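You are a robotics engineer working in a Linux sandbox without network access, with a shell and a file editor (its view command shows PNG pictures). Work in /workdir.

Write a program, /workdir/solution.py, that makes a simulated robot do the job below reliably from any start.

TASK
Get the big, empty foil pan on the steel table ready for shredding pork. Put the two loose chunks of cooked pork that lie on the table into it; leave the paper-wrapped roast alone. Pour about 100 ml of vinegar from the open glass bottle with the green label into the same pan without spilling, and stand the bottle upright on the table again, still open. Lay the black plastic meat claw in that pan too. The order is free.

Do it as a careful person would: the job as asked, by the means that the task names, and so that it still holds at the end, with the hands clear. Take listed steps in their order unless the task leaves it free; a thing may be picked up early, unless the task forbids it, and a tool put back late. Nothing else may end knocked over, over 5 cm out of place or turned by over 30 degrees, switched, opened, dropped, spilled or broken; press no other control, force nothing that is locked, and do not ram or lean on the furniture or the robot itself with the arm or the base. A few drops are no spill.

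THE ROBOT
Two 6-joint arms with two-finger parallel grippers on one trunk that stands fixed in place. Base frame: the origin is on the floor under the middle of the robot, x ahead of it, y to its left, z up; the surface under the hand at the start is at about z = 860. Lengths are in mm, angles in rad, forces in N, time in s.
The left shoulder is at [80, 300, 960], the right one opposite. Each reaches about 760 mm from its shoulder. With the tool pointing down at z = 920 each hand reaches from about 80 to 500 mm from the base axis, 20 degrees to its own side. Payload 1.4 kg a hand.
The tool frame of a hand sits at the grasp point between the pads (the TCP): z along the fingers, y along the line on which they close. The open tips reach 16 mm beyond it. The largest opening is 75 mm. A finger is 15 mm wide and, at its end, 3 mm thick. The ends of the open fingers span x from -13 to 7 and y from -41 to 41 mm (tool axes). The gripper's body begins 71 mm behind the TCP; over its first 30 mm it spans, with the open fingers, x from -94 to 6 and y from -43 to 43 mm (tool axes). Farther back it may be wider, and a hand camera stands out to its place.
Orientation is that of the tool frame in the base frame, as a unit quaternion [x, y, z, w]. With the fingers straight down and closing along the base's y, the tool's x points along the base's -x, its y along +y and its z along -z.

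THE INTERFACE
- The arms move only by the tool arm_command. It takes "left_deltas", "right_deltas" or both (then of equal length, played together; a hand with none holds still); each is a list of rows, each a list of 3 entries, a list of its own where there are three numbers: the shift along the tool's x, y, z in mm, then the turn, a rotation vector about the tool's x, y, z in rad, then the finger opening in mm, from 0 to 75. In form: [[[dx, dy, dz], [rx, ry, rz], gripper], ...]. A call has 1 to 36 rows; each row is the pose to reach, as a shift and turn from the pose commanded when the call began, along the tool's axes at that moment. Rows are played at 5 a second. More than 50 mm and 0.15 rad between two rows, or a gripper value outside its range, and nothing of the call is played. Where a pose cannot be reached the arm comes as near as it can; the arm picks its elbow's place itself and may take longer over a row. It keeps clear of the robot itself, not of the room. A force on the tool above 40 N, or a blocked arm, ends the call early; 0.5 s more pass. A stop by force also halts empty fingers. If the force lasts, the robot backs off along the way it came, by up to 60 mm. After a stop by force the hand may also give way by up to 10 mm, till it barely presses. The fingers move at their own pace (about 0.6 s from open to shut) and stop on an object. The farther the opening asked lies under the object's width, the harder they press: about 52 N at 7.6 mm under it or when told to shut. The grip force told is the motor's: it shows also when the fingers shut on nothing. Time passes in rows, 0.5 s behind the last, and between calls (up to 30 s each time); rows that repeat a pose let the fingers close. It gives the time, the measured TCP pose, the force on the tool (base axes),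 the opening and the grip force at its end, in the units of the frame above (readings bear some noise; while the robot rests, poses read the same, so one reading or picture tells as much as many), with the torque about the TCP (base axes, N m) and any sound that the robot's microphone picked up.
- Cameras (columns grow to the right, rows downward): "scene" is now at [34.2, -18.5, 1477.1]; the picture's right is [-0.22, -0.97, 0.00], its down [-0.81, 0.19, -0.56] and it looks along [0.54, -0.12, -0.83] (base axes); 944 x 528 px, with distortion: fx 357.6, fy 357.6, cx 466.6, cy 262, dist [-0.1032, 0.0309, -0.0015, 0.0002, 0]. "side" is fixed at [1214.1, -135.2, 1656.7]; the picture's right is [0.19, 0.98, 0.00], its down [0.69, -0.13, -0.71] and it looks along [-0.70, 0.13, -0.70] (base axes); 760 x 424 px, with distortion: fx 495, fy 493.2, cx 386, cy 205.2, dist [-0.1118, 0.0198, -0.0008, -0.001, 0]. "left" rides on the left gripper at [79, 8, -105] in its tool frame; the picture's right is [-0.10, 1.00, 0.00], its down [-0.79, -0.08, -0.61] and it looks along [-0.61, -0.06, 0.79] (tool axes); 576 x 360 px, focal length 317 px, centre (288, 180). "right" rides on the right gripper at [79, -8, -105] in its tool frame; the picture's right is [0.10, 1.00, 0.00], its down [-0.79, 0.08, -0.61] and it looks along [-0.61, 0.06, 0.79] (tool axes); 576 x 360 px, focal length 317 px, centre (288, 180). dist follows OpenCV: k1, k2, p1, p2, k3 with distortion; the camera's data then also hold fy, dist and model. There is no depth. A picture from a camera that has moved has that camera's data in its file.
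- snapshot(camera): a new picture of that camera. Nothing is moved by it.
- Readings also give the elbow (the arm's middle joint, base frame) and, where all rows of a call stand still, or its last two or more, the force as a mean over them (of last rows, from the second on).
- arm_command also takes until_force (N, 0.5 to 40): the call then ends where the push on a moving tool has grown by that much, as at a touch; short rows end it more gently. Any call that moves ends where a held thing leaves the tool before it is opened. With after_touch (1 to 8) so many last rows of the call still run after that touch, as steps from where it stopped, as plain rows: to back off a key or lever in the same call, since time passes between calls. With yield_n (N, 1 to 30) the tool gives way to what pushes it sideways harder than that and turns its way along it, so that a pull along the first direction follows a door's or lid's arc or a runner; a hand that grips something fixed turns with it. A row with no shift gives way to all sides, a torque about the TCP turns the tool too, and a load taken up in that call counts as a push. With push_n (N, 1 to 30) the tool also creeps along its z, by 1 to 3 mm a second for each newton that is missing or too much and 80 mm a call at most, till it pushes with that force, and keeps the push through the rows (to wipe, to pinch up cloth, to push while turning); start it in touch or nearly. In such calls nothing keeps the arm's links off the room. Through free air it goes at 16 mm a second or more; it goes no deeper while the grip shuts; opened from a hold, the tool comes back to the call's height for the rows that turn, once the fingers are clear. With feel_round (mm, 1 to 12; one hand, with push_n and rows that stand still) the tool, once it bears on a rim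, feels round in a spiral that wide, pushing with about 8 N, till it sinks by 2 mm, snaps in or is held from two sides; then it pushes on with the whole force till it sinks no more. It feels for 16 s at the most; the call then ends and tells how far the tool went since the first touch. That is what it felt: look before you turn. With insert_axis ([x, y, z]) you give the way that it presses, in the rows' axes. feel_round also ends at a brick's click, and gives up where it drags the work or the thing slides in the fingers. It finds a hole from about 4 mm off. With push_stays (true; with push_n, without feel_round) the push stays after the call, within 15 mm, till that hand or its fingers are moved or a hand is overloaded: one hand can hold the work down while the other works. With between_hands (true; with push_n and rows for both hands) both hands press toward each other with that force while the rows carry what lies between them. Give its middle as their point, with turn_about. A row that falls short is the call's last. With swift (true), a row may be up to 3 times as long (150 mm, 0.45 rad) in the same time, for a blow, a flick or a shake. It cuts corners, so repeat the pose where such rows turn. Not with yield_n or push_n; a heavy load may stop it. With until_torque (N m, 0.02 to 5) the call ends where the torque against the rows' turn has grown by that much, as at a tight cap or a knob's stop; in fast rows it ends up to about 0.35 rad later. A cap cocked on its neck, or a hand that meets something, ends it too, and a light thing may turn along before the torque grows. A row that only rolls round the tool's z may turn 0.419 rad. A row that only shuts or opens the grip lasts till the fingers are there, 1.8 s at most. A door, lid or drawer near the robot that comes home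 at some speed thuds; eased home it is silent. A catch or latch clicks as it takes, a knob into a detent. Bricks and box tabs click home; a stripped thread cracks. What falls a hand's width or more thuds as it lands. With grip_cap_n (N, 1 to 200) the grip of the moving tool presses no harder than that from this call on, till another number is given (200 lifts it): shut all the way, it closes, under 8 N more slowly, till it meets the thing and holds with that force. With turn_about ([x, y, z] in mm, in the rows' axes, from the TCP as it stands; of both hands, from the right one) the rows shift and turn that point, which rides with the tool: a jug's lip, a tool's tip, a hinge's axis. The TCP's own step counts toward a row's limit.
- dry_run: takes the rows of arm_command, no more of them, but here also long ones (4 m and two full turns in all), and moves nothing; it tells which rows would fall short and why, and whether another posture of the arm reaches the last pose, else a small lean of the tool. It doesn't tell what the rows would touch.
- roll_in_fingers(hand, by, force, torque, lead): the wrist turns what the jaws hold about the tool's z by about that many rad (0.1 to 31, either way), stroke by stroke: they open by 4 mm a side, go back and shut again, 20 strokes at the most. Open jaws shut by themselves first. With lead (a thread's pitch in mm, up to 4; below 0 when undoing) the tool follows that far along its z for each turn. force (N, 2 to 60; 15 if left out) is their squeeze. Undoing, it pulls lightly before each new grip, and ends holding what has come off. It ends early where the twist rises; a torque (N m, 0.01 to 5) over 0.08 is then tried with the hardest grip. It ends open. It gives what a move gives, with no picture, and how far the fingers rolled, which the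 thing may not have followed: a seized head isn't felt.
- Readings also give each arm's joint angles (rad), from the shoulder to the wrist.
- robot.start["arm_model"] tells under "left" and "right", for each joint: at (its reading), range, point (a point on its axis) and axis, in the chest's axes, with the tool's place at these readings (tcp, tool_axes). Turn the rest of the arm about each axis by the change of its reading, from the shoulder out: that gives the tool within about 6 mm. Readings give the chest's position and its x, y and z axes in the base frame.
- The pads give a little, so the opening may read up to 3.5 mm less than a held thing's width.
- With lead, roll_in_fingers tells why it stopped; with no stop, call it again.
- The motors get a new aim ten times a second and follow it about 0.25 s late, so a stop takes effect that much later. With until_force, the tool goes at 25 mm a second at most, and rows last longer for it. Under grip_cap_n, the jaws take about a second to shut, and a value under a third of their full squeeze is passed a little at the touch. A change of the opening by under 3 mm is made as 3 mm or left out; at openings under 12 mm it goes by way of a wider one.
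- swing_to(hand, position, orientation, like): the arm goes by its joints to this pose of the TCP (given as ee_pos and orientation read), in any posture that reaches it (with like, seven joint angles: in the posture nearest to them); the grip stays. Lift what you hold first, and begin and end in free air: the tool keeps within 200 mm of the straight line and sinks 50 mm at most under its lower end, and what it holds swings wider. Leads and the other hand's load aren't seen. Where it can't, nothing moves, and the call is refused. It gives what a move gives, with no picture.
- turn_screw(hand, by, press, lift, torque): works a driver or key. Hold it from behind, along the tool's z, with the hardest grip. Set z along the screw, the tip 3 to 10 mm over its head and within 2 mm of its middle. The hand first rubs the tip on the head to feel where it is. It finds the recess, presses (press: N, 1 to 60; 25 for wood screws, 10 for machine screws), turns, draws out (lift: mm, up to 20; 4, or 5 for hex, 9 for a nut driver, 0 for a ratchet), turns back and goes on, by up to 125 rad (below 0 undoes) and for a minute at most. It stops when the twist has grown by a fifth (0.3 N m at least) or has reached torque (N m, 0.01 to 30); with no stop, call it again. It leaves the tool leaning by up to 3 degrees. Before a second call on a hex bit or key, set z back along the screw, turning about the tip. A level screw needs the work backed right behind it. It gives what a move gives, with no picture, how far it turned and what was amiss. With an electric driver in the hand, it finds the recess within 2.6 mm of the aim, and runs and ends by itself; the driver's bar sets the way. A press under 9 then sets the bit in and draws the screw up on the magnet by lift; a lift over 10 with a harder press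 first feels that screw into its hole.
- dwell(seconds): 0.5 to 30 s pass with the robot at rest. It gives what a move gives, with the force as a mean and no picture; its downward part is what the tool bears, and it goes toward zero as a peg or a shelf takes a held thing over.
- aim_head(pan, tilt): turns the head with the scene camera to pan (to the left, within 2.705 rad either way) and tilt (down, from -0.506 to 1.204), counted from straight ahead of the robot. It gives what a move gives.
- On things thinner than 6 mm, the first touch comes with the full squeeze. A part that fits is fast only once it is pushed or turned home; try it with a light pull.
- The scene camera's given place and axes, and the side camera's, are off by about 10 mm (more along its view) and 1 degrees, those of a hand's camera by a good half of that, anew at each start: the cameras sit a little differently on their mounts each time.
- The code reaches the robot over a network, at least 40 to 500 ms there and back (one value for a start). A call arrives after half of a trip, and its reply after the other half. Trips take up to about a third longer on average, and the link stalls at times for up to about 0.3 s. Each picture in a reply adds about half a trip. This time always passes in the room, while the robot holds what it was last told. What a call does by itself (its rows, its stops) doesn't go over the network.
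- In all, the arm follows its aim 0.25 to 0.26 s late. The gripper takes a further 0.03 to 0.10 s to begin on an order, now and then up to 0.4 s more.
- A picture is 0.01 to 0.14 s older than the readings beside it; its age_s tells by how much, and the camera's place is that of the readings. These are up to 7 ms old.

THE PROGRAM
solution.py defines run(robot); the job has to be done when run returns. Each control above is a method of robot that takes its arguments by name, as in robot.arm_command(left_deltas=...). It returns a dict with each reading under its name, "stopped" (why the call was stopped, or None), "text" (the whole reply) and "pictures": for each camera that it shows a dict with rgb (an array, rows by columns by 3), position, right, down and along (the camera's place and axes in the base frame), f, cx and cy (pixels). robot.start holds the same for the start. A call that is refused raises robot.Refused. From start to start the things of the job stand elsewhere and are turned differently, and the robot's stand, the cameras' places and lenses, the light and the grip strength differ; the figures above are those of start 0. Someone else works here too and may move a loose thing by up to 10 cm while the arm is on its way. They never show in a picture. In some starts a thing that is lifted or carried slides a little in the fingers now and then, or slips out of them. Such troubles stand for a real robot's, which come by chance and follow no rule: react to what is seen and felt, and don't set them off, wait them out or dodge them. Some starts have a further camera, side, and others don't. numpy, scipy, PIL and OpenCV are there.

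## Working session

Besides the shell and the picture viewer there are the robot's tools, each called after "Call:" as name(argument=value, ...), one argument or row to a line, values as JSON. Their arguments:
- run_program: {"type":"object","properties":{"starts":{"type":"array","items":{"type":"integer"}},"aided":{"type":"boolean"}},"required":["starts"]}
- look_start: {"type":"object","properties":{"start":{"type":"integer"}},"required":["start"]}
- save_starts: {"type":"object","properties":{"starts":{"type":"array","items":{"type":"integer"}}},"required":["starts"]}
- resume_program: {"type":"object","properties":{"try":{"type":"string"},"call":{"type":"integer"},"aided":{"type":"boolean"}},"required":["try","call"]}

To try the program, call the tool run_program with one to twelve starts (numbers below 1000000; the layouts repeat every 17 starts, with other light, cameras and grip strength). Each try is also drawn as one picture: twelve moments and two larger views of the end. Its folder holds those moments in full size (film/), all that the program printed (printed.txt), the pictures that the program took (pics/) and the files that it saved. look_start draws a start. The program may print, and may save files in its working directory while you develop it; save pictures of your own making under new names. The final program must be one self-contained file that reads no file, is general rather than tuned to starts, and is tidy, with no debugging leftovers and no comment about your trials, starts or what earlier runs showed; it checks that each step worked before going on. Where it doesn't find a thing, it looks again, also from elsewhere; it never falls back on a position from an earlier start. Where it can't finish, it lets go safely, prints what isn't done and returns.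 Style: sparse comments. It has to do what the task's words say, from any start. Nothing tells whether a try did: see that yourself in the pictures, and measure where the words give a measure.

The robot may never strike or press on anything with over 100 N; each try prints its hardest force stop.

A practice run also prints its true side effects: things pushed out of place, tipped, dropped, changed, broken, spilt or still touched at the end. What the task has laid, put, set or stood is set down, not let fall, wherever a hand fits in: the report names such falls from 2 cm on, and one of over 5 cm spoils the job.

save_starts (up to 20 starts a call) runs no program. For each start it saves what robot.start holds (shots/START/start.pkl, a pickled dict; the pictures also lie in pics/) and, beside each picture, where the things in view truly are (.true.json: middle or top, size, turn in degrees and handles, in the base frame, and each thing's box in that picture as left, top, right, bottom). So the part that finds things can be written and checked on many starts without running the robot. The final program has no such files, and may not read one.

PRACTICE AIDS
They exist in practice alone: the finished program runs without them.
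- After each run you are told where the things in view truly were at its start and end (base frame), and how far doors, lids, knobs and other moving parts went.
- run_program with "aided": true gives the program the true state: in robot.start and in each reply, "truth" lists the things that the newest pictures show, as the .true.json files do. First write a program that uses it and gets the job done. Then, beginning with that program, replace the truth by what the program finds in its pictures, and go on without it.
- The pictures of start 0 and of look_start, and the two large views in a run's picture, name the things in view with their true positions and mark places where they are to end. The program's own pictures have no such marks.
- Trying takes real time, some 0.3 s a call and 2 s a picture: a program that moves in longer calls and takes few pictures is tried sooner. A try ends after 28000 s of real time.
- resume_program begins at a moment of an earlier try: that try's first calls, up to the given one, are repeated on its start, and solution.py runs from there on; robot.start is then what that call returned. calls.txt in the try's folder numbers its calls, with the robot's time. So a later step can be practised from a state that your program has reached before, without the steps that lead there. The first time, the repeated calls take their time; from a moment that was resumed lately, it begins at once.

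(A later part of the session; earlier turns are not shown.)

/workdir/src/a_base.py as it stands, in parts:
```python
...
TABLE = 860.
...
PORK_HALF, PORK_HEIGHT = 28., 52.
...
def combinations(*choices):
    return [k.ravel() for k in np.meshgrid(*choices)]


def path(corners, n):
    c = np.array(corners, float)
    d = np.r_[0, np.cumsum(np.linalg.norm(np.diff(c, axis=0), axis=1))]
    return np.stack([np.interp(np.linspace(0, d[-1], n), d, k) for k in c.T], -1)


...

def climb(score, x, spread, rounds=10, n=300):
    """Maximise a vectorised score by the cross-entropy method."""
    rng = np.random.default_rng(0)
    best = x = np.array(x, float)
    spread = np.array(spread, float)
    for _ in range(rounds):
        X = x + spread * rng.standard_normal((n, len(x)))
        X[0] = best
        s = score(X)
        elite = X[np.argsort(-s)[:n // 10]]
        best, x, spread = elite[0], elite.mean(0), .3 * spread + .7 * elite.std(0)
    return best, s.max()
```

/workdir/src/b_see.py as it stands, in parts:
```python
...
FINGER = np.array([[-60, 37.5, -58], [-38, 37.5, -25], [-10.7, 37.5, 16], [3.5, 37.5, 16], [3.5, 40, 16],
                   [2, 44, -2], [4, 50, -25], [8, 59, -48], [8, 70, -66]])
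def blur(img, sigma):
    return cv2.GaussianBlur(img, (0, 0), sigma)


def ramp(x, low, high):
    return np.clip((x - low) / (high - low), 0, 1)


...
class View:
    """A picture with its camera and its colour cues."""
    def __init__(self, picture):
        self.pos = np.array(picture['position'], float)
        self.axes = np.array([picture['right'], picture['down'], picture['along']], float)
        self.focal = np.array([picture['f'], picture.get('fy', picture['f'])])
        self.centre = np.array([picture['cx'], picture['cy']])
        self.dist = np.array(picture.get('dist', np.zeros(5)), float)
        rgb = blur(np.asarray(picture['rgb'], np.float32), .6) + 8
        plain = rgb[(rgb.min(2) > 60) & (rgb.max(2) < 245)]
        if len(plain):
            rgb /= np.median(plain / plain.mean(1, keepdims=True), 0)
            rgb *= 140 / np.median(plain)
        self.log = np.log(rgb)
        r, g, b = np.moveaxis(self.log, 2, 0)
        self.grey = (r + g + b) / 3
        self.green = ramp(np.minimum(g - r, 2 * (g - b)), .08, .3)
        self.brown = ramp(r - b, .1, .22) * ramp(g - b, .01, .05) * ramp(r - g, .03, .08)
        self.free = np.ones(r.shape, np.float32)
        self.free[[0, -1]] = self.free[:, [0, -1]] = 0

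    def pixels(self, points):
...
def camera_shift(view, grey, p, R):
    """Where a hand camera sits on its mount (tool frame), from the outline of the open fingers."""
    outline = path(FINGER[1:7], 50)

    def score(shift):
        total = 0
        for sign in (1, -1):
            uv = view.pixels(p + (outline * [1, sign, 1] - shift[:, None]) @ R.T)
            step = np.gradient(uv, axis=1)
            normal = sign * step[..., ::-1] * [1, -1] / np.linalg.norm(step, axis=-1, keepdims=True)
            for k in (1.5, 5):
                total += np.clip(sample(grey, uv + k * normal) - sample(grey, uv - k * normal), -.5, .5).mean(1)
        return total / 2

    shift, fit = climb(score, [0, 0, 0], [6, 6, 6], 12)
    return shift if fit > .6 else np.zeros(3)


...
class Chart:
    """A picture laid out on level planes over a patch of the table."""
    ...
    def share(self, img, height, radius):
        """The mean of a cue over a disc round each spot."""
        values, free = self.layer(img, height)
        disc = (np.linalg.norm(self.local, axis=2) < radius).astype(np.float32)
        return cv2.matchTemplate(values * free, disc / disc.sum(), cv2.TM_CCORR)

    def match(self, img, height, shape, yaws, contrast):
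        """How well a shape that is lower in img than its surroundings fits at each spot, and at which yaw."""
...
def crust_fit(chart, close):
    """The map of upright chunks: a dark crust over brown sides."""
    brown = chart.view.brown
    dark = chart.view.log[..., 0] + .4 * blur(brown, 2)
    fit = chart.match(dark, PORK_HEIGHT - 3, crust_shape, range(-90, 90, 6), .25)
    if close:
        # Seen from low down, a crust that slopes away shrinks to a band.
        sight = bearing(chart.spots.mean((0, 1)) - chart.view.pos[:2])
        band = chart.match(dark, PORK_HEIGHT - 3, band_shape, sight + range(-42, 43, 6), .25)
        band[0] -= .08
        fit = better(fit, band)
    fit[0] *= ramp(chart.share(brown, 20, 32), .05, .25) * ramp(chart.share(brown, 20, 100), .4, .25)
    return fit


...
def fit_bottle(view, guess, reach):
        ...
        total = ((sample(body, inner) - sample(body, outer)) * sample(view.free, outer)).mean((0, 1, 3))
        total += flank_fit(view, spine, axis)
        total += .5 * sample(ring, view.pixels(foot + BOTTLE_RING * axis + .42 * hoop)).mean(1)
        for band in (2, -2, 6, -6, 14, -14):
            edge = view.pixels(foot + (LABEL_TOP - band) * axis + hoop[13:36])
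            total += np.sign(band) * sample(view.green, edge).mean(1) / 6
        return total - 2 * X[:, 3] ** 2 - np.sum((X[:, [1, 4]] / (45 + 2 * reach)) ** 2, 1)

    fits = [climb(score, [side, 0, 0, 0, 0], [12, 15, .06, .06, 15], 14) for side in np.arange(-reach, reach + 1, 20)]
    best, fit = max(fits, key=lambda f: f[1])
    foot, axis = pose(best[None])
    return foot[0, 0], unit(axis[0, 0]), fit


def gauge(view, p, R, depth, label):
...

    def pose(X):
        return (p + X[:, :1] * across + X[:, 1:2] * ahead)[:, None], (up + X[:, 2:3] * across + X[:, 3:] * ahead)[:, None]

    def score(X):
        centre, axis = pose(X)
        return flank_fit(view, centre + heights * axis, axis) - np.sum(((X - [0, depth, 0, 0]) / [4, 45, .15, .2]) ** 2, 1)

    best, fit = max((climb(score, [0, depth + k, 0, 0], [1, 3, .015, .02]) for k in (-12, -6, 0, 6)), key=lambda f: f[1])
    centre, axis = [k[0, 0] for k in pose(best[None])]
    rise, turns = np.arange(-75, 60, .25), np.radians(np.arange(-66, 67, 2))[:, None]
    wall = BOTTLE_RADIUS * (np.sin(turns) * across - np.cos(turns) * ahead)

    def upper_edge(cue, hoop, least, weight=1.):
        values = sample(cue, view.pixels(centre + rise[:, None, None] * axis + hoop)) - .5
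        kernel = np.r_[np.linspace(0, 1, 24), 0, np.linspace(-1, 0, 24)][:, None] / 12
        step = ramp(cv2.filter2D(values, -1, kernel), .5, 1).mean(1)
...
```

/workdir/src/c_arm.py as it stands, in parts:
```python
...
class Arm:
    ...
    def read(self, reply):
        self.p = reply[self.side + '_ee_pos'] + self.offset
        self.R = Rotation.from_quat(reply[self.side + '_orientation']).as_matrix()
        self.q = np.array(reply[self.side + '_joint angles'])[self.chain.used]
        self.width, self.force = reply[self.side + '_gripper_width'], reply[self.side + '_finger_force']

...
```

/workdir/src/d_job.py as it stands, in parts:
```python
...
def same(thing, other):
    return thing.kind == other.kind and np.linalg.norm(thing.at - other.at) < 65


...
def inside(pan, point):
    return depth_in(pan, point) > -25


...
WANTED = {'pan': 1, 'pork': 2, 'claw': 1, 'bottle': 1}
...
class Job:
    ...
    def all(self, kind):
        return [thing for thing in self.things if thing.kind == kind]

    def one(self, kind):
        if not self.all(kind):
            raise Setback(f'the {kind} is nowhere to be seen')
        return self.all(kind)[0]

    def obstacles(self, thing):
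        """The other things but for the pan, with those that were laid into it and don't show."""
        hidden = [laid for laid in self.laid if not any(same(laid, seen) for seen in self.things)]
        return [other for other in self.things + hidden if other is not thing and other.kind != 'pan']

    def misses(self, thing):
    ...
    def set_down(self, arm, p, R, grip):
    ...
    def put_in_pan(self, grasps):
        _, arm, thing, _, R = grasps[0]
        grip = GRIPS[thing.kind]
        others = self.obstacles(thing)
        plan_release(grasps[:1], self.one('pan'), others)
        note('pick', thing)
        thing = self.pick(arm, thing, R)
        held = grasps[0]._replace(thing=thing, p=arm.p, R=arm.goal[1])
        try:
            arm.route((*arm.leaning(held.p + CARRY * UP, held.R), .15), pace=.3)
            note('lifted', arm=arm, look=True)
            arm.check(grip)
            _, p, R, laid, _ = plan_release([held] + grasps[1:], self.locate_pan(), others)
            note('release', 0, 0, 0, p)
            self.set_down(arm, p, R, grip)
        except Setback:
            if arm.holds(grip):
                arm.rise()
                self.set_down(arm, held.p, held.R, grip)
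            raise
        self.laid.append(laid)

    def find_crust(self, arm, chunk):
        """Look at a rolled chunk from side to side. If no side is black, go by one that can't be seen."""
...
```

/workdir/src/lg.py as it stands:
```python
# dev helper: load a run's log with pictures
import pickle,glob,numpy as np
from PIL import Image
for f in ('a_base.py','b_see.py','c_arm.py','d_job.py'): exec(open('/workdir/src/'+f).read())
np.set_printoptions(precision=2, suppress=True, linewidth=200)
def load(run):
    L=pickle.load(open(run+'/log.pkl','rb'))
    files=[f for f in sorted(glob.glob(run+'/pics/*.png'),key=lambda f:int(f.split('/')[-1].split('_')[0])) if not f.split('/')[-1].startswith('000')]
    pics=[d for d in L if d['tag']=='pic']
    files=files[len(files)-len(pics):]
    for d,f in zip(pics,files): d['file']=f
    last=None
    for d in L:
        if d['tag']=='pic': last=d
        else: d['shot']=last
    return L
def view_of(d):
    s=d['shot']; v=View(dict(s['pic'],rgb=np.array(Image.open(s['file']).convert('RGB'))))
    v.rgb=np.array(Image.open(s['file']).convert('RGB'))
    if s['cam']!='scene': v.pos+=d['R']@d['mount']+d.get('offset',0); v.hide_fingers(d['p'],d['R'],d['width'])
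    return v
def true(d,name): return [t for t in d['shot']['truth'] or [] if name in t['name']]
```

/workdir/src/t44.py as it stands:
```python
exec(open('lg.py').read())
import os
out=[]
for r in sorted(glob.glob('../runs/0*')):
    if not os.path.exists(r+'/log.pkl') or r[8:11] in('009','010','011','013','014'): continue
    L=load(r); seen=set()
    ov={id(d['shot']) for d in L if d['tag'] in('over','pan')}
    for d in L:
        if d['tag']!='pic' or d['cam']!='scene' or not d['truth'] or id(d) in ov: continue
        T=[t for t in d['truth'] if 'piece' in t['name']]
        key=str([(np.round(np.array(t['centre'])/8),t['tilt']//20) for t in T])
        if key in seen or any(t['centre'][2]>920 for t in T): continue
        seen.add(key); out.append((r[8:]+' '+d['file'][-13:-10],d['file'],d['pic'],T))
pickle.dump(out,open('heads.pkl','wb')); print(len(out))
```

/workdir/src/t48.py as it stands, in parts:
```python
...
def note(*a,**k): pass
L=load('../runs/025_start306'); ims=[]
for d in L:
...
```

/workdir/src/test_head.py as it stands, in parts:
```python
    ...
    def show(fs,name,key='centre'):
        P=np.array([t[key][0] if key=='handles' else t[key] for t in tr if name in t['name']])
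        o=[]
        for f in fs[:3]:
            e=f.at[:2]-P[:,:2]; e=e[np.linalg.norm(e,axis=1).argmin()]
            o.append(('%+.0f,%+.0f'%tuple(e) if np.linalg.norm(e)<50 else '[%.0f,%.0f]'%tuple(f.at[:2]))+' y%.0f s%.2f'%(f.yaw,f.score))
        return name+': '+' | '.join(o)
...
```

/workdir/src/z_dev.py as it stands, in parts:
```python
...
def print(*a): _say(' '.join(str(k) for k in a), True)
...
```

View /tmp/m.png

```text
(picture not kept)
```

```bash
cd /workdir/runs && grep -v -E "gauge|sink|crust|bottle|sip|tilted|place |plans" 025_start309/notes.txt | cut -c1-210 | head -50; grep survey 025_start309/notes.txt | cut -c1-200
```

```text
#8 t11 pick claw(564,-240 y6 s0.45)
#10 t17 height 6.000 0.456
#10 t17 spot claw(564,-240 y6 s0.45) [claw(565,-255 y6 s0.45)] | p[ 546.7 -221.3  993.8] e[-1.2 -2.   1.2] r[-0.2  0.1  0.1] w44.2 f0 load0.000
#15 t22 height 0.000 0.373
#15 t22 spot claw(565,-255 y6 s0.45) [claw(564,-260 y8 s0.37)] | p[ 549.8 -255.9  918.3] e[-0.9  0.8 -4.3] r[0.1 0.4 0.1] w44.2 f0 load0.000
#19 t25 height 4.000 0.360
#19 t25 spot claw(564,-260 y8 s0.45) [claw(573,-256 y4 s0.36)] | p[ 550.3 -261.6  927. ] e[0.8 0.6 1.5] r[0.1 0.  0.1] w44.2 f0 load0.000
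Setback: the claw is not where it was
#23 t32 pick claw(564,-240 y6 s0.45)
#26 t39 height 0.000 0.451
#26 t39 spot claw(564,-240 y6 s0.45) [claw(564,-255 y6 s0.44)] | p[ 548.3 -219.3  988.5] e[0.4 0.  1. ] r[-0.  -0.1  0. ] w44.2 f0 load0.000
#31 t43 height 2.000 0.372
#31 t43 spot claw(564,-255 y6 s0.45) [claw(564,-260 y8 s0.36)] | p[ 549.3 -256.5  923.5] e[-0.2  0.2 -0.8] r[-0.1  0.2  0.3] w44.2 f0 load0.000
#36 t48 height 6.000 0.355
#36 t48 spot claw(564,-260 y8 s0.45) [claw(574,-256 y4 s0.36)] | p[ 550.4 -262.5  929.5] e[ 0.9 -0.3  2.9] r[ 0.  -0.4 -0.1] w44.2 f0 load0.000
Setback: the claw is not where it was
#40 t54 pick pork(410,-235 y6 s0.40)
#43 t61 spot pork(410,-235 y6 s0.40) [pork(399,-274 y4 s0.42)] | p[ 373.6 -238.9 1003.7] e[0.8 1.  0.7] r[ 0.2 -0.3  0.1] w74.9 f0 load0.000
#46 t64 spot pork(399,-274 y4 s0.40) [pork(403,-274 y3 s0.30)] | p[ 383.2 -275.8  941.7] e[ 0.3  0.3 -1.3] r[ 0.1  0.  -0. ] w74.9 f0 load0.000
#50 t67 spot pork(403,-274 y3 s0.40) [pork(404,-273 y3 s0.34)] | p[ 389.  -276.1  943.2] e[ 1.6 -0.3  0.2] r[ 0.  -0.1 -0.2] w74.9 f0 load0.000
#56 t72 down  | p[ 395.3 -275.   878.2] e[ -8.9  -1.6 -14.8] r[-1.4  4.  -0.4] w74.9 f0 load0.000
#58 t75 shut  | p[ 395.4 -278.   878.2] e[ -8.8  -4.6 -14.8] r[-1.9  4.3 -0.4] w52.2 f10 load0.000
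#60 t79 lifted  | p[ 381.  -289.7  986.9] e[-14.4 -11.7 -26.3] r[-3.3  6.9 -0.8] w52.2 f10 load0.150
#62 t80 pan [pan(617,10 y1 s0.71)]
#62 t80 release 0 0 0 [473.57 -39.66 878.22]
#64 t88 over pan(617,10 y1 s0.70) | p[459.4 -53.8 997.1] e[-14.2 -14.1 -16.1] r[-2.7  4.7 -0.3] w52.2 f10 load0.150
#69 t93 placed  | p[475.2 -37.8 886.6] e[1.6 1.9 7.4] r[ 1.2 -1.5  0.4] w52.2 f10 load0.050
#71 t95 open  | p[480.3 -35.4 888.6] e[6.7 4.3 9.4] r[ 1.6 -2.6  0.3] w70.1 f0 load0.050
#76 t104 pick pork(428,-358 y6 s0.44)
#78 t109 spot pork(428,-358 y6 s0.44) [pork(410,-388 y6 s0.45)] | p[ 386.4 -357.7 1002.5] e[-3.9  0.5 -0.5] r[ 0.1  0.3 -0.6] w74.9 f0 load0.000
#81 t112 spot pork(410,-388 y6 s0.44) [pork(418,-388 y6 s0.48)] | p[ 395.5 -385.6  943.2] e[1.3 0.3 0.2] r[-0.2 -0.1 -0. ] w74.9 f0 load0.000
#86 t116 spot pork(418,-388 y6 s0.44) [pork(419,-386 y6 s0.47)] | p[ 401.2 -384.6  940.4] e[-1.1  0.8 -2.6] r[ 0.3  0.3 -0.2] w74.9 f0 load0.000
Setback: the hand does not get where it should
#94 t125 pick pork(430,-358 y6 s0.43)
#97 t132 spot pork(430,-358 y6 s0.43) [pork(414,-388 y6 s0.45)] | p[ 395.3 -358.1 1003.7] e[2.5 0.1 0.7] r[ 0.  -0.2  0. ] w74.9 f0 load0.000
#100 t135 spot pork(414,-388 y6 s0.43) [pork(423,-388 y6 s0.48)] | p[ 398.8 -385.7  941.3] e[ 0.8  0.2 -1.7] r[-0.2 -0.1  0.1] w74.9 f0 load0.000
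#104 t138 spot pork(423,-388 y6 s0.43) [pork(423,-387 y6 s0.47)] | p[ 405.7 -385.   941.3] e[-0.8  0.3 -1.7] r[ 0.2  0.5 -0.1] w74.9 f0 load0.000
Setback: the hand does not get where it should
#112 t147 pick claw(564,-240 y6 s0.45)
#114 t153 height 2.000 0.456
#114 t153 spot claw(564,-240 y6 s0.45) [claw(566,-256 y6 s0.45)] | p[ 546.2 -222.7  987.9] e[-1.7 -3.4 -0.3] r[-0.2  0.1  0.1] w45.1 f0 load0.000
#117 t156 height 2.000 0.367
#117 t156 spot claw(566,-256 y6 s0.45) [claw(565,-261 y8 s0.36)] | p[ 551.7 -257.5  923.1] e[-0.3  0.5 -0.4] r[-0.3 -0.  -0.1] w45.1 f0 load0.000
#122 t160 height 2.000 0.355
#122 t160 spot claw(565,-261 y8 s0.45) [claw(565,-256 y4 s0.36)] | p[ 550.5 -263.5  920.9] e[-0.3 -0.  -2.8] r[-0.   0.4  0.2] w45.1 f0 load0.000
#128 t167 down  | p[ 567.8 -255.7  881.8] e[2.5 0.6 2.8] r[-0.1 -0.7 -0.3] w45.1 f0 load0.000
#130 t170 shut  | p[ 572.8 -256.3  882.5] e[ 7.5 -0.1  3.5] r[ 0.2 -1.9 -0.2] w20.8 f19 load0.000
#131 TEXT stopped in row 14 (right hand): the held thing left the tool; the commanded pose is now the measured one ['heard: thud']
Setback: stopped in row 14 (right hand): the held thing left the tool; the commanded pose is now the measured one
#136 t181 pick claw(591,-237 y0 s0.43)
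#8 t11 survey [pan(617,10 y1 s0.70) pork(428,-358 y6 s0.44) pork(410,-235 y6 s0.40) claw(564,-240 y6 s0.45) bottle(540,297 y0 s0.77)]
#23 t32 survey [pan(617,11 y1 s0.70) pork(428,-358 y6 s0.44) pork(410,-235 y6 s0.40) claw(564,-240 y6 s0.45) bottle(540,297 y0 s0.78)]
#40 t54 survey [pan(617,10 y1 s0.70) pork(428,-358 y6 s0.44) pork(410,-235 y6 s0.40) claw(564,-240 y6 s0.45) bottle(540,294 y0 s0.76)]
#76 t104 survey [pan(616,10 y1 s0.71) pork(480,-42 y-60 s0.36) pork(428,-358 y6 s0.44) claw(564,-240 y6 s0.45) bottle(540,297 y0 s0.77)]
#94 t125 survey [pan(616,10 y1 s0.71) pork(480,-42 y-60 s0.36) pork(430,-358 y6 s0.43) claw(564,-240 y6 s0.45) bottle(540,297 y0 s0.77)]
#112 t147 survey [pan(616,10 y1 s0.71) pork(480,-42 y-60 s0.36) pork(432,-358 y6 s0.42) claw(564,-240 y6 s0.45) bottle(540,297 y0 s0.77)]
#136 t181 survey [pan(616,10 y1 s0.71) pork(480,-42 y-60 s0.36) pork(432,-358 y6 s0.42) claw(591,-237 y0 s0.43) bottle(540,297 y0 s0.77)]
#172 t232 survey [pan(616,10 y1 s0.71) pork(480,-42 y-60 s0.36) pork(432,-358 y6 s0.42) claw(576,18 y0 s0.43) bottle(540,297 y0 s0.77)]
#201 t277 survey [pan(616,10 y1 s0.65) pork(468,102 y-84 s0.46) pork(480,-42 y-60 s0.37) claw(576,18 y0 s0.43) bottle(540,294 y0 s0.77)]
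#269 t403 survey [pan(616,10 y1 s0.63) pork(468,102 y-84 s0.46) pork(480,-42 y-60 s0.37) claw(576,18 y0 s0.43) bottle(540,291 y0 s0.76)]
```

```bash
cd /workdir/src && python t44.py && cat > t49.py <<'E'
exec(open('lg.py').read())
def note(*a,**k): pass
F=[];P=[]
for name,f,pic,T in pickle.load(open('heads.pkl','rb')):
    if name[:3]<'019': continue
    rgb=np.array(Image.open(f).convert('RGB')); v=View(dict(pic,rgb=rgb))
    ch=Chart(v,(570,0),(250,600),100,2.5)
    dark = v.log[..., 0] + .4 * blur(v.brown, 2)
    fit = ch.match(dark, PORK_HEIGHT - 3, crust_shape, range(-90, 90, 6), .25)
    b=ch.share(v.brown,20,32); fit[0]*=ramp(ch.share(v.brown, 20, 100), .4, .25)
    s=fit[0].copy()
    for _ in range(10):
        i=np.unravel_index(s.argmax(),s.shape)
        if s[i]<.3: break
        near=min([np.linalg.norm(ch.spots[i]-t['centre'][:2]) for t in T]+[999])
        (P if near<60 else F).append((round(float(s[i]),2),round(float(b[i]),3),name,ch.spots[i].round().tolist()))
        s[np.linalg.norm(ch.spots-ch.spots[i],axis=2)<68]=-1
print(len(P),len(F))
print('pork low brown',sorted(P,key=lambda a:a[1])[:14])
print('false by raw',sorted(F,key=lambda a:-a[0])[:10])
print('false by brown',sorted(F,key=lambda a:-a[1])[:10])
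print('false brown>.015',sorted([f for f in F if f[1]>.015],key=lambda a:-a[0])[:12])
E
python t49.py
```

```text
198
291 720
pork low brown [(0.32, -0.0, '019_start2 131', [532.0, 15.0]), (0.32, -0.0, '020_start11 084', [495.0, 30.0]), (0.44, 0.0, '022_start12 197', [445.0, -80.0]), (0.48, 0.0, '023_start12 096', [412.0, -488.0]), (0.48, 0.0, '023_start12 154', [405.0, -495.0]), (0.43, 0.0, '024_start5 283', [358.0, -188.0]), (0.42, 0.001, '023_start12 209', [372.0, -488.0]), (0.3, 0.004, '024_start3 254', [382.0, -380.0]), (0.51, 0.006, '022_start12 135', [475.0, -560.0]), (0.45, 0.014, '021_start39 092', [472.0, 145.0]), (0.45, 0.016, '021_start39 128', [472.0, 145.0]), (0.33, 0.02, '023_start0 041', [420.0, -288.0]), (0.33, 0.021, '019_start12 009', [398.0, -435.0]), (0.34, 0.023, '023_start12 009', [398.0, -435.0])]
false by raw [(0.42, -0.0, '023_start12 009', [632.0, -375.0]), (0.42, 0.0, '023_start12 033', [632.0, -375.0]), (0.42, -0.0, '023_start12 096', [632.0, -375.0]), (0.42, 0.0, '023_start12 209', [632.0, -375.0]), (0.42, -0.0, '025_start301 010', [555.0, -295.0]), (0.41, -0.0, '019_start12 009', [632.0, -375.0]), (0.41, 0.0, '021_start201 009', [632.0, -275.0]), (0.41, -0.0, '021_start63 010', [532.0, -308.0]), (0.41, 0.0, '023_start12 068', [632.0, -375.0]), (0.41, -0.0, '023_start12 154', [632.0, -375.0])]
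false by brown [(0.32, 0.129, '023_start5 135', [392.0, -215.0]), (0.31, 0.081, '020_start15 009', [382.0, -340.0]), (0.3, 0.072, '020_start15 135', [385.0, -350.0]), (0.38, 0.07, '023_start12 068', [398.0, -475.0]), (0.31, 0.067, '020_start15 110', [382.0, -340.0]), (0.32, 0.058, '024_start0 153', [425.0, -338.0]), (0.34, 0.053, '023_start12 185', [398.0, -465.0]), (0.31, 0.043, '023_start5 103', [370.0, -212.0]), (0.34, 0.033, '019_start13 089', [602.0, 410.0]), (0.34, 0.027, '020_start46 010', [398.0, -425.0])]
false brown>.015 [(0.38, 0.07, '023_start12 068', [398.0, -475.0]), (0.36, 0.023, '025_start301 126', [540.0, -62.0]), (0.35, 0.017, '021_start200 122', [600.0, 402.0]), (0.34, 0.026, '019_start13 010', [602.0, 408.0]), (0.34, 0.033, '019_start13 089', [602.0, 410.0]), (0.34, 0.025, '019_start13 128', [602.0, 408.0]), (0.34, 0.027, '020_start46 010', [398.0, -425.0]), (0.34, 0.053, '023_start12 185', [398.0, -465.0]), (0.32, 0.022, '020_start46 082', [398.0, -425.0]), (0.32, 0.129, '023_start5 135', [392.0, -215.0]), (0.32, 0.058, '024_start0 153', [425.0, -338.0]), (0.31, 0.081, '020_start15 009', [382.0, -340.0])]
```

```bash
cd /workdir/src && cat > t50.py <<'E'
exec(open('lg.py').read())
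import sys
L=load('../runs/'+sys.argv[1]); ns=[int(k) for k in sys.argv[2:]]; ims=[]
for d in L:
    if d['tag'] in('spot','shut','placed','open','lifted') and d['n'] in ns:
        v=view_of(d); im=v.rgb.copy()
        print(d['n'],d['tag'],'mount',d['mount'],'offset',d['offset'],'q',d['q'],[(t['name'][:5],np.round(t['centre']).tolist()) for t in d['shot']['truth'] if 'piece' in t['name'] or 'claw' in t['name']])
        cv2.putText(im,str(d['n']),(4,16),0,.6,(255,0,0),2); ims.append(cv2.resize(im,None,fx=.72,fy=.72))
while len(ims)%3: ims.append(ims[0]*0)
Image.fromarray(np.vstack([np.hstack(ims[i:i+3]) for i in range(0,len(ims),3)])).save('/tmp/m2.png')
E
python t50.py 025_start309 15 19 122 50 58 60 81 86 104
```

```text
15 spot mount [0. 0. 0.] offset [0.   0.   2.16] q [-0.01  0.61  1.32  0.9   1.53  1.46] [('piece', [436.0, -260.0, 885.0]), ('piece', [432.0, -380.0, 887.0]), ('meat ', [632.0, -266.0, 871.0])]
19 spot mount [0. 0. 0.] offset [0.  0.  3.7] q [-0.03  0.61  1.29  0.93  1.51  1.41] [('piece', [436.0, -260.0, 885.0]), ('piece', [432.0, -380.0, 887.0]), ('meat ', [632.0, -266.0, 871.0])]
50 spot mount [0. 0. 0.] offset [0.   0.   5.12] q [0.06 0.11 1.87 0.85 1.55 0.01] [('piece', [436.0, -260.0, 885.0]), ('piece', [432.0, -380.0, 887.0]), ('meat ', [632.0, -266.0, 871.0])]
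58 shut mount [0. 0. 0.] offset [0.   0.   5.12] q [0.07 0.27 1.94 0.7  1.58 0.03] [('piece', [444.0, -275.0, 885.0]), ('piece', [432.0, -380.0, 887.0]), ('meat ', [632.0, -266.0, 871.0])]
60 lifted mount [0. 0. 0.] offset [0.   0.   5.12] q [0.04 0.18 1.61 1.16 1.6  0.01] [('piece', [430.0, -287.0, 990.0]), ('piece', [432.0, -380.0, 887.0]), ('meat ', [632.0, -266.0, 871.0])]
81 spot mount [0. 0. 0.] offset [0.   0.   5.12] q [-0.22  0.16  1.81  0.85  1.55 -0.33] [('piece', [496.0, -73.0, 889.0]), ('piece', [432.0, -380.0, 887.0]), ('meat ', [632.0, -266.0, 871.0])]
86 spot mount [0. 0. 0.] offset [0.   0.   5.12] q [-0.21  0.19  1.79  0.86  1.55 -0.32] [('piece', [496.0, -73.0, 889.0]), ('piece', [432.0, -380.0, 887.0]), ('meat ', [632.0, -266.0, 871.0])]
104 spot mount [0. 0. 0.] offset [0.   0.   5.12] q [-0.21  0.21  1.76  0.87  1.55 -0.32] [('piece', [496.0, -73.0, 889.0]), ('piece', [436.0, -380.0, 887.0]), ('meat ', [632.0, -266.0, 871.0])]
122 spot mount [0. 0. 0.] offset [0.   0.   3.46] q [-0.04  0.62  1.3   0.92  1.51  1.4 ] [('piece', [496.0, -73.0, 889.0]), ('piece', [436.0, -380.0, 887.0]), ('meat ', [632.0, -266.0, 871.0])]
```

View /tmp/m2.png

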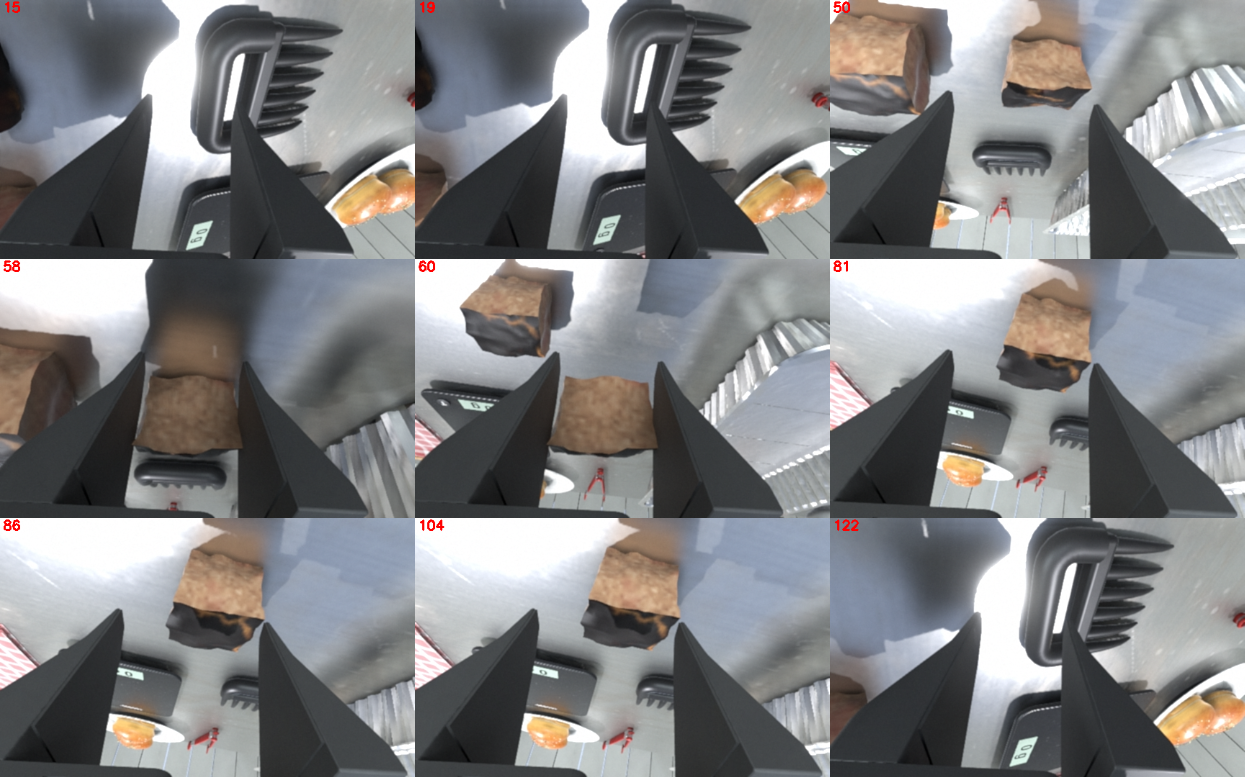

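```bash
cd /workdir/src && cat > t51.py <<'E'
exec(open('lg.py').read())
import os,json,re
src=open('b_see.py').read().replace("return shift if fit > .6 else np.zeros(3)","return shift, fit"); exec(src)
out=[]
for r in sorted(glob.glob('../runs/02[015]*')):
    L=load(r); pics=[d for d in L if d['tag']=='pic'][:2]
    for d in pics:
        side=d['cam']; rgb=np.array(Image.open(d['file']).convert('RGB'))
        v=View(dict(d['pic'],rgb=rgb))
        f0=glob.glob(r+'/pics/000_%s.png'%side)
        # tool pose from the camera's given pose
        sg=1 if side=='left' else -1
        A=np.array([[-.1*sg,1,0],[-.79,-.08*sg,-.61],[-.61,-.06*sg,.79]])
        m=[x for x in L if x.get('side')==side and 'mount' in x]
        x=[x for x in m if x['shot']['cam']==side and x['tag'] in('spot','bottle')][0]
        Ax=np.array([x['shot']['pic'][k] for k in('right','down','along')])@x['R']; c=(np.array(x['shot']['pic']['position'])+x['offset']-x['p'])@x['R']
        R=v.axes.T@Ax; p=v.pos-R@c
        first=View(dict(d['pic'],rgb=np.array(Image.open(f0[0]).convert('RGB')))) if f0 else v
        s,fit=camera_shift(v,(v.grey+first.grey)/2,p,R)
        out.append((round(fit,2),r[8:],side,s.round(1).tolist(),x['mount'].round(1).tolist(),d['file'],f0,p,R,d['pic']))
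out.sort(key=lambda a:a[0])
for o in out[:8]: print(o[:5])
print(np.percentile([o[0] for o in out],[5,25,50,75]),len(out), np.abs([o[3] for o in out]).max(0), np.std([o[3] for o in out],0))
pickle.dump(out,open('calib.pkl','wb'))
ims=[]
for o in out[:3]:
    v=View(dict(o[9],rgb=np.array(Image.open(o[5]).convert('RGB'))))
    for f in [o[5]]+o[6]:
        im=np.array(Image.open(f).convert('RGB'))
        for sign in(1,-1):
            uv=v.pixels(o[7]+(path(FINGER[1:7],50)*[1,sign,1]-o[3])@o[8].T)
            for u in uv: cv2.circle(im,tuple(u.astype(int).tolist()),1,(255,0,0),-1)
        ims.append(im)
Image.fromarray(np.vstack([np.hstack(ims[i:i+2]) for i in range(0,len(ims),2)])).resize((922,864)).save('/tmp/m.png')
E
python t51.py
```

```text
(np.float32(0.51), '025_start309', 'right', [-13.1, 8.1, 8.6], [0.0, 0.0, 0.0])
(np.float32(0.78), '025_start308', 'left', [0.7, 8.6, -6.7], [0.9, 9.3, -7.0])
(np.float32(0.79), '025_start302', 'left', [3.5, -3.1, -1.2], [3.4, -2.3, -0.6])
(np.float32(0.8), '021_start9', 'left', [8.1, 6.1, -7.6], [7.6, 4.9, -7.9])
(np.float32(0.8), '025_start303', 'left', [-4.3, 1.1, 1.6], [-4.3, 1.6, 2.3])
(np.float32(0.81), '020_start4', 'left', [2.2, 6.1, -6.2], [2.5, 5.7, -5.7])
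(np.float32(0.82), '021_start201', 'left', [-7.3, -1.0, -4.8], [-7.7, -1.4, -5.2])
(np.float32(0.82), '025_start305', 'left', [-0.0, -5.3, 2.4], [-1.0, -5.7, 2.6])
[0.8  0.87 0.94 1.  ] 56 [16.4  9.2 10.8] [5.08 3.67 4.85]
```

View /tmp/m.png

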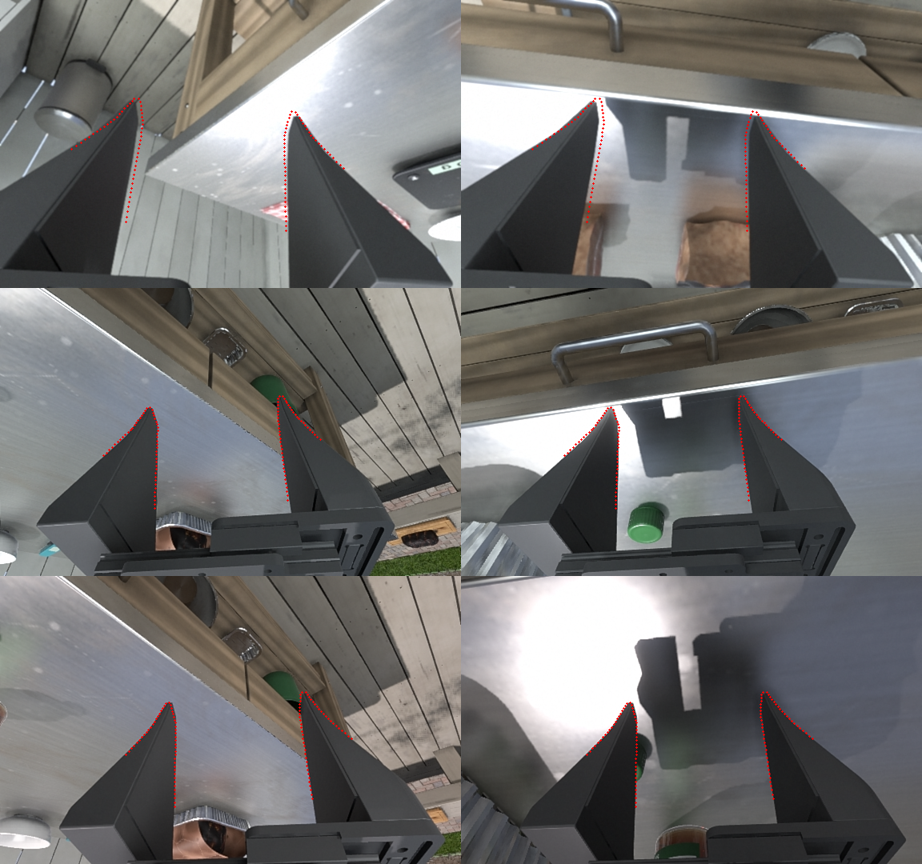

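```bash
cd /workdir/src && python - <<'E'
s=open('b_see.py').read()
s=s.replace('''    shift, fit = climb(score, [0, 0, 0], [6, 6, 6], 12)
    return shift if fit > .6 else np.zeros(3)''','''    shift, fit = max((climb(score, [k, 0, -k], [8, 8, 8], 12, 600) for k in (-14, -7, 0, 7, 14)), key=lambda f: f[1])
    note('mount', shift, fit)
    return shift if fit > .45 else np.zeros(3)''')
open('b_see.py','w').write(s)
t=open('t51.py').read().replace('.6 else','.45 else').replace("import os,json,re","import os,json,re\ndef note(*a,**k): pass")
open('t51.py','w').write(t)
E
time python t51.py
```

```text
(np.float32(0.78), '025_start308', 'left', [0.6, 8.6, -6.6], [0.9, 9.3, -7.0])
(np.float32(0.79), '025_start302', 'left', [3.4, -3.2, -1.0], [3.4, -2.3, -0.6])
(np.float32(0.8), '021_start9', 'left', [8.1, 6.1, -7.6], [7.6, 4.9, -7.9])
(np.float32(0.8), '025_start303', 'left', [-4.3, 1.1, 1.6], [-4.3, 1.6, 2.3])
(np.float32(0.81), '020_start4', 'left', [2.2, 6.1, -6.2], [2.5, 5.7, -5.7])
(np.float32(0.82), '021_start201', 'left', [-7.3, -1.0, -4.9], [-7.7, -1.4, -5.2])
(np.float32(0.82), '025_start305', 'left', [-0.1, -5.2, 2.5], [-1.0, -5.7, 2.6])
(np.float32(0.83), '021_start202', 'left', [1.6, 4.2, -1.1], [1.4, 4.4, -1.7])
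[0.8  0.87 0.96 1.  ] 56 [16.4  9.2 15.5] [5.17 3.69 5.1 ]
real	0m24.808s
user	0m24.921s
sys	0m0.084s
```

View /tmp/m.png

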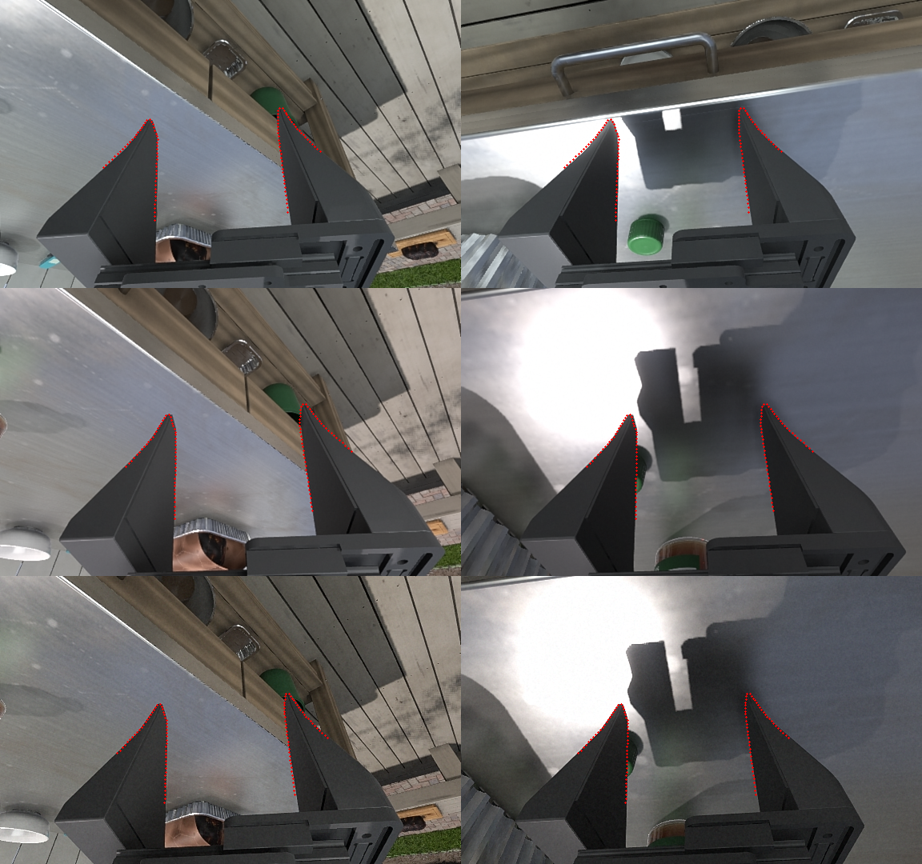

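```bash
cd /workdir/src && grep -rl "piece11" /workdir/runs/*/ /workdir/shots/0 2>/dev/null | head -5; ls /workdir/runs/025_start306 ; python - <<'E'
s=open('b_see.py').read()
s=s.replace('''max((climb(score, [k, 0, -k], [8, 8, 8], 12, 600) for k in (-14, -7, 0, 7, 14)), key=lambda f: f[1])''',
'''best_climb(score, np.c_[tuple(combinations((-12, 0, 12), [0], (-12, 0, 12)))], [7, 8, 7], 12)''')
s=s.replace('''    fit[0] *= ramp(chart.share(brown, 20, 32), .05, .25) * ramp(chart.share(brown, 20, 100), .4, .25)
''','''    # The pan's wall may hide the sides: a very clear crust with a trace of brown will do too.
    sides = chart.share(brown, 20, 32)
    fit[0] = np.maximum(fit[0] * ramp(sides, .05, .25), fit[0] - .17 - .2 * ramp(sides, .06, 0))
    fit[0] *= ramp(chart.share(brown, 20, 100), .4, .25)
''')
s=s.replace('''    fits = [climb(score, [side, 0, 0, 0, 0], [12, 15, .06, .06, 15], 14) for side in np.arange(-reach, reach + 1, 20)]
    best, fit = max(fits, key=lambda f: f[1])
''','''    starts = [[side, 0, 0, 0, 0] for side in range(-reach, reach + 1, 20)]
    best, fit = best_climb(score, starts, [12, 15, .06, .06, 15], 14)
''')
s=s.replace('''max((climb(score, [0, depth + k, 0, 0], [1, 3, .015, .02]) for k in (-12, -6, 0, 6)), key=lambda f: f[1])''',
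'''best_climb(score, [[0, depth + k, 0, 0] for k in (-12, -6, 0, 6)], [1, 3, .015, .02], 10)''')
open('b_see.py','w').write(s)
s=open('a_base.py').read()
s=s.replace("def climb(score, x, spread, rounds=10, n=300):","def climb(score, x, spread, rounds, n=300):")
s+='''

def best_climb(score, starts, spread, rounds):
    return max((climb(score, x, spread, rounds) for x in starts), key=lambda result: result[1])
'''
open('a_base.py','w').write(s)
s=open('d_job.py').read()
s=s.replace('''        hidden = [laid for laid in self.laid if not any(same(laid, seen) for seen in self.things)]
''','''        hidden = [laid for laid in self.laid
                  if len(self.all(laid.kind)) < WANTED[laid.kind] and not any(same(laid, seen) for seen in self.things)]
''').replace("with those that were laid into it and don't show.","with those that don't show where the hand has left them.")
s=s.replace('''                self.set_down(arm, held.p, held.R, grip)
            raise
''','''                self.set_down(arm, held.p, held.R, grip)
            elif inside(self.one('pan'), arm.p):
                self.laid.append(thing._replace(at=np.r_[arm.p[:2], TABLE]))
            raise
''')
open('d_job.py','w').write(s)
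E
python t51.py | tail -3; python t45.py
```

```text
calls.txt
film
film.png
log.pkl
notes.txt
pics
printed.txt
solution.py
(np.float32(0.82), '025_start305', 'left', [-0.1, -5.2, 2.5], [-1.0, -5.7, 2.6])
(np.float32(0.83), '021_start202', 'left', [1.6, 4.2, -1.1], [1.4, 4.4, -1.7])
[0.8  0.87 0.96 1.  ] 56 [16.4  9.2 15.6] [5.17 3.69 5.11]
(55.0, 'rolled', 'pan') 3 [0.5 0.5 0.5 0.5] flag 3 [(0.5, '021_start39 092', True), (0.5, '021_start39 128', True), (0.6, '022_start12 197', True)]
(55.0, 'rolled', 'table') 39 [0.3  0.32 0.4  0.46] flag 37 [(0.3, '023_start12 033', False), (0.32, '023_start5 072', True), (0.32, '024_start5 223', True), (0.34, '024_start0 153', True)]
(55.0, 'up', 'pan') 54 [0.28 0.35 0.41 0.45] flag 0 [(0.28, '025_start63 123', False), (0.33, '021_start63 089', False), (0.33, '021_start63 123', False), (0.36, '020_start46 117', False)]
(55.0, 'up', 'table') 102 [0.34 0.4  0.41 0.43] flag 0 [(0.34, '023_start12 185', False), (0.36, '024_start3 285', False), (0.37, '024_start3 232', False), (0.39, '020_start22 009', False)]
(65.0, 'rolled', 'table') 11 [0.34 0.34 0.37 0.38] flag 5 [(0.34, '017_start0 035', False), (0.35, '017_start0 058', False), (0.37, '017_start5 036', False), (0.37, '017_start5 059', False)]
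(65.0, 'up', 'pan') 67 [0.   0.28 0.34 0.37] flag 0 [(0, '025_start306 142', None), (0.26, '020_start11 084', False), (0.26, '020_start11 117', False), (0.27, '021_start63 123', False)]
(65.0, 'up', 'table') 120 [0.28 0.34 0.38 0.41] flag 2 [(0.28, '024_start0 094', False), (0.33, '015_start0 061', False), (0.33, '015_start0 087', False), (0.33, '017_start12 080', False)]
false [(0.28, '024_start0 041', [428.0, -228.0], False), (0.27, '023_start0 041', [435.0, -220.0], False)]
```

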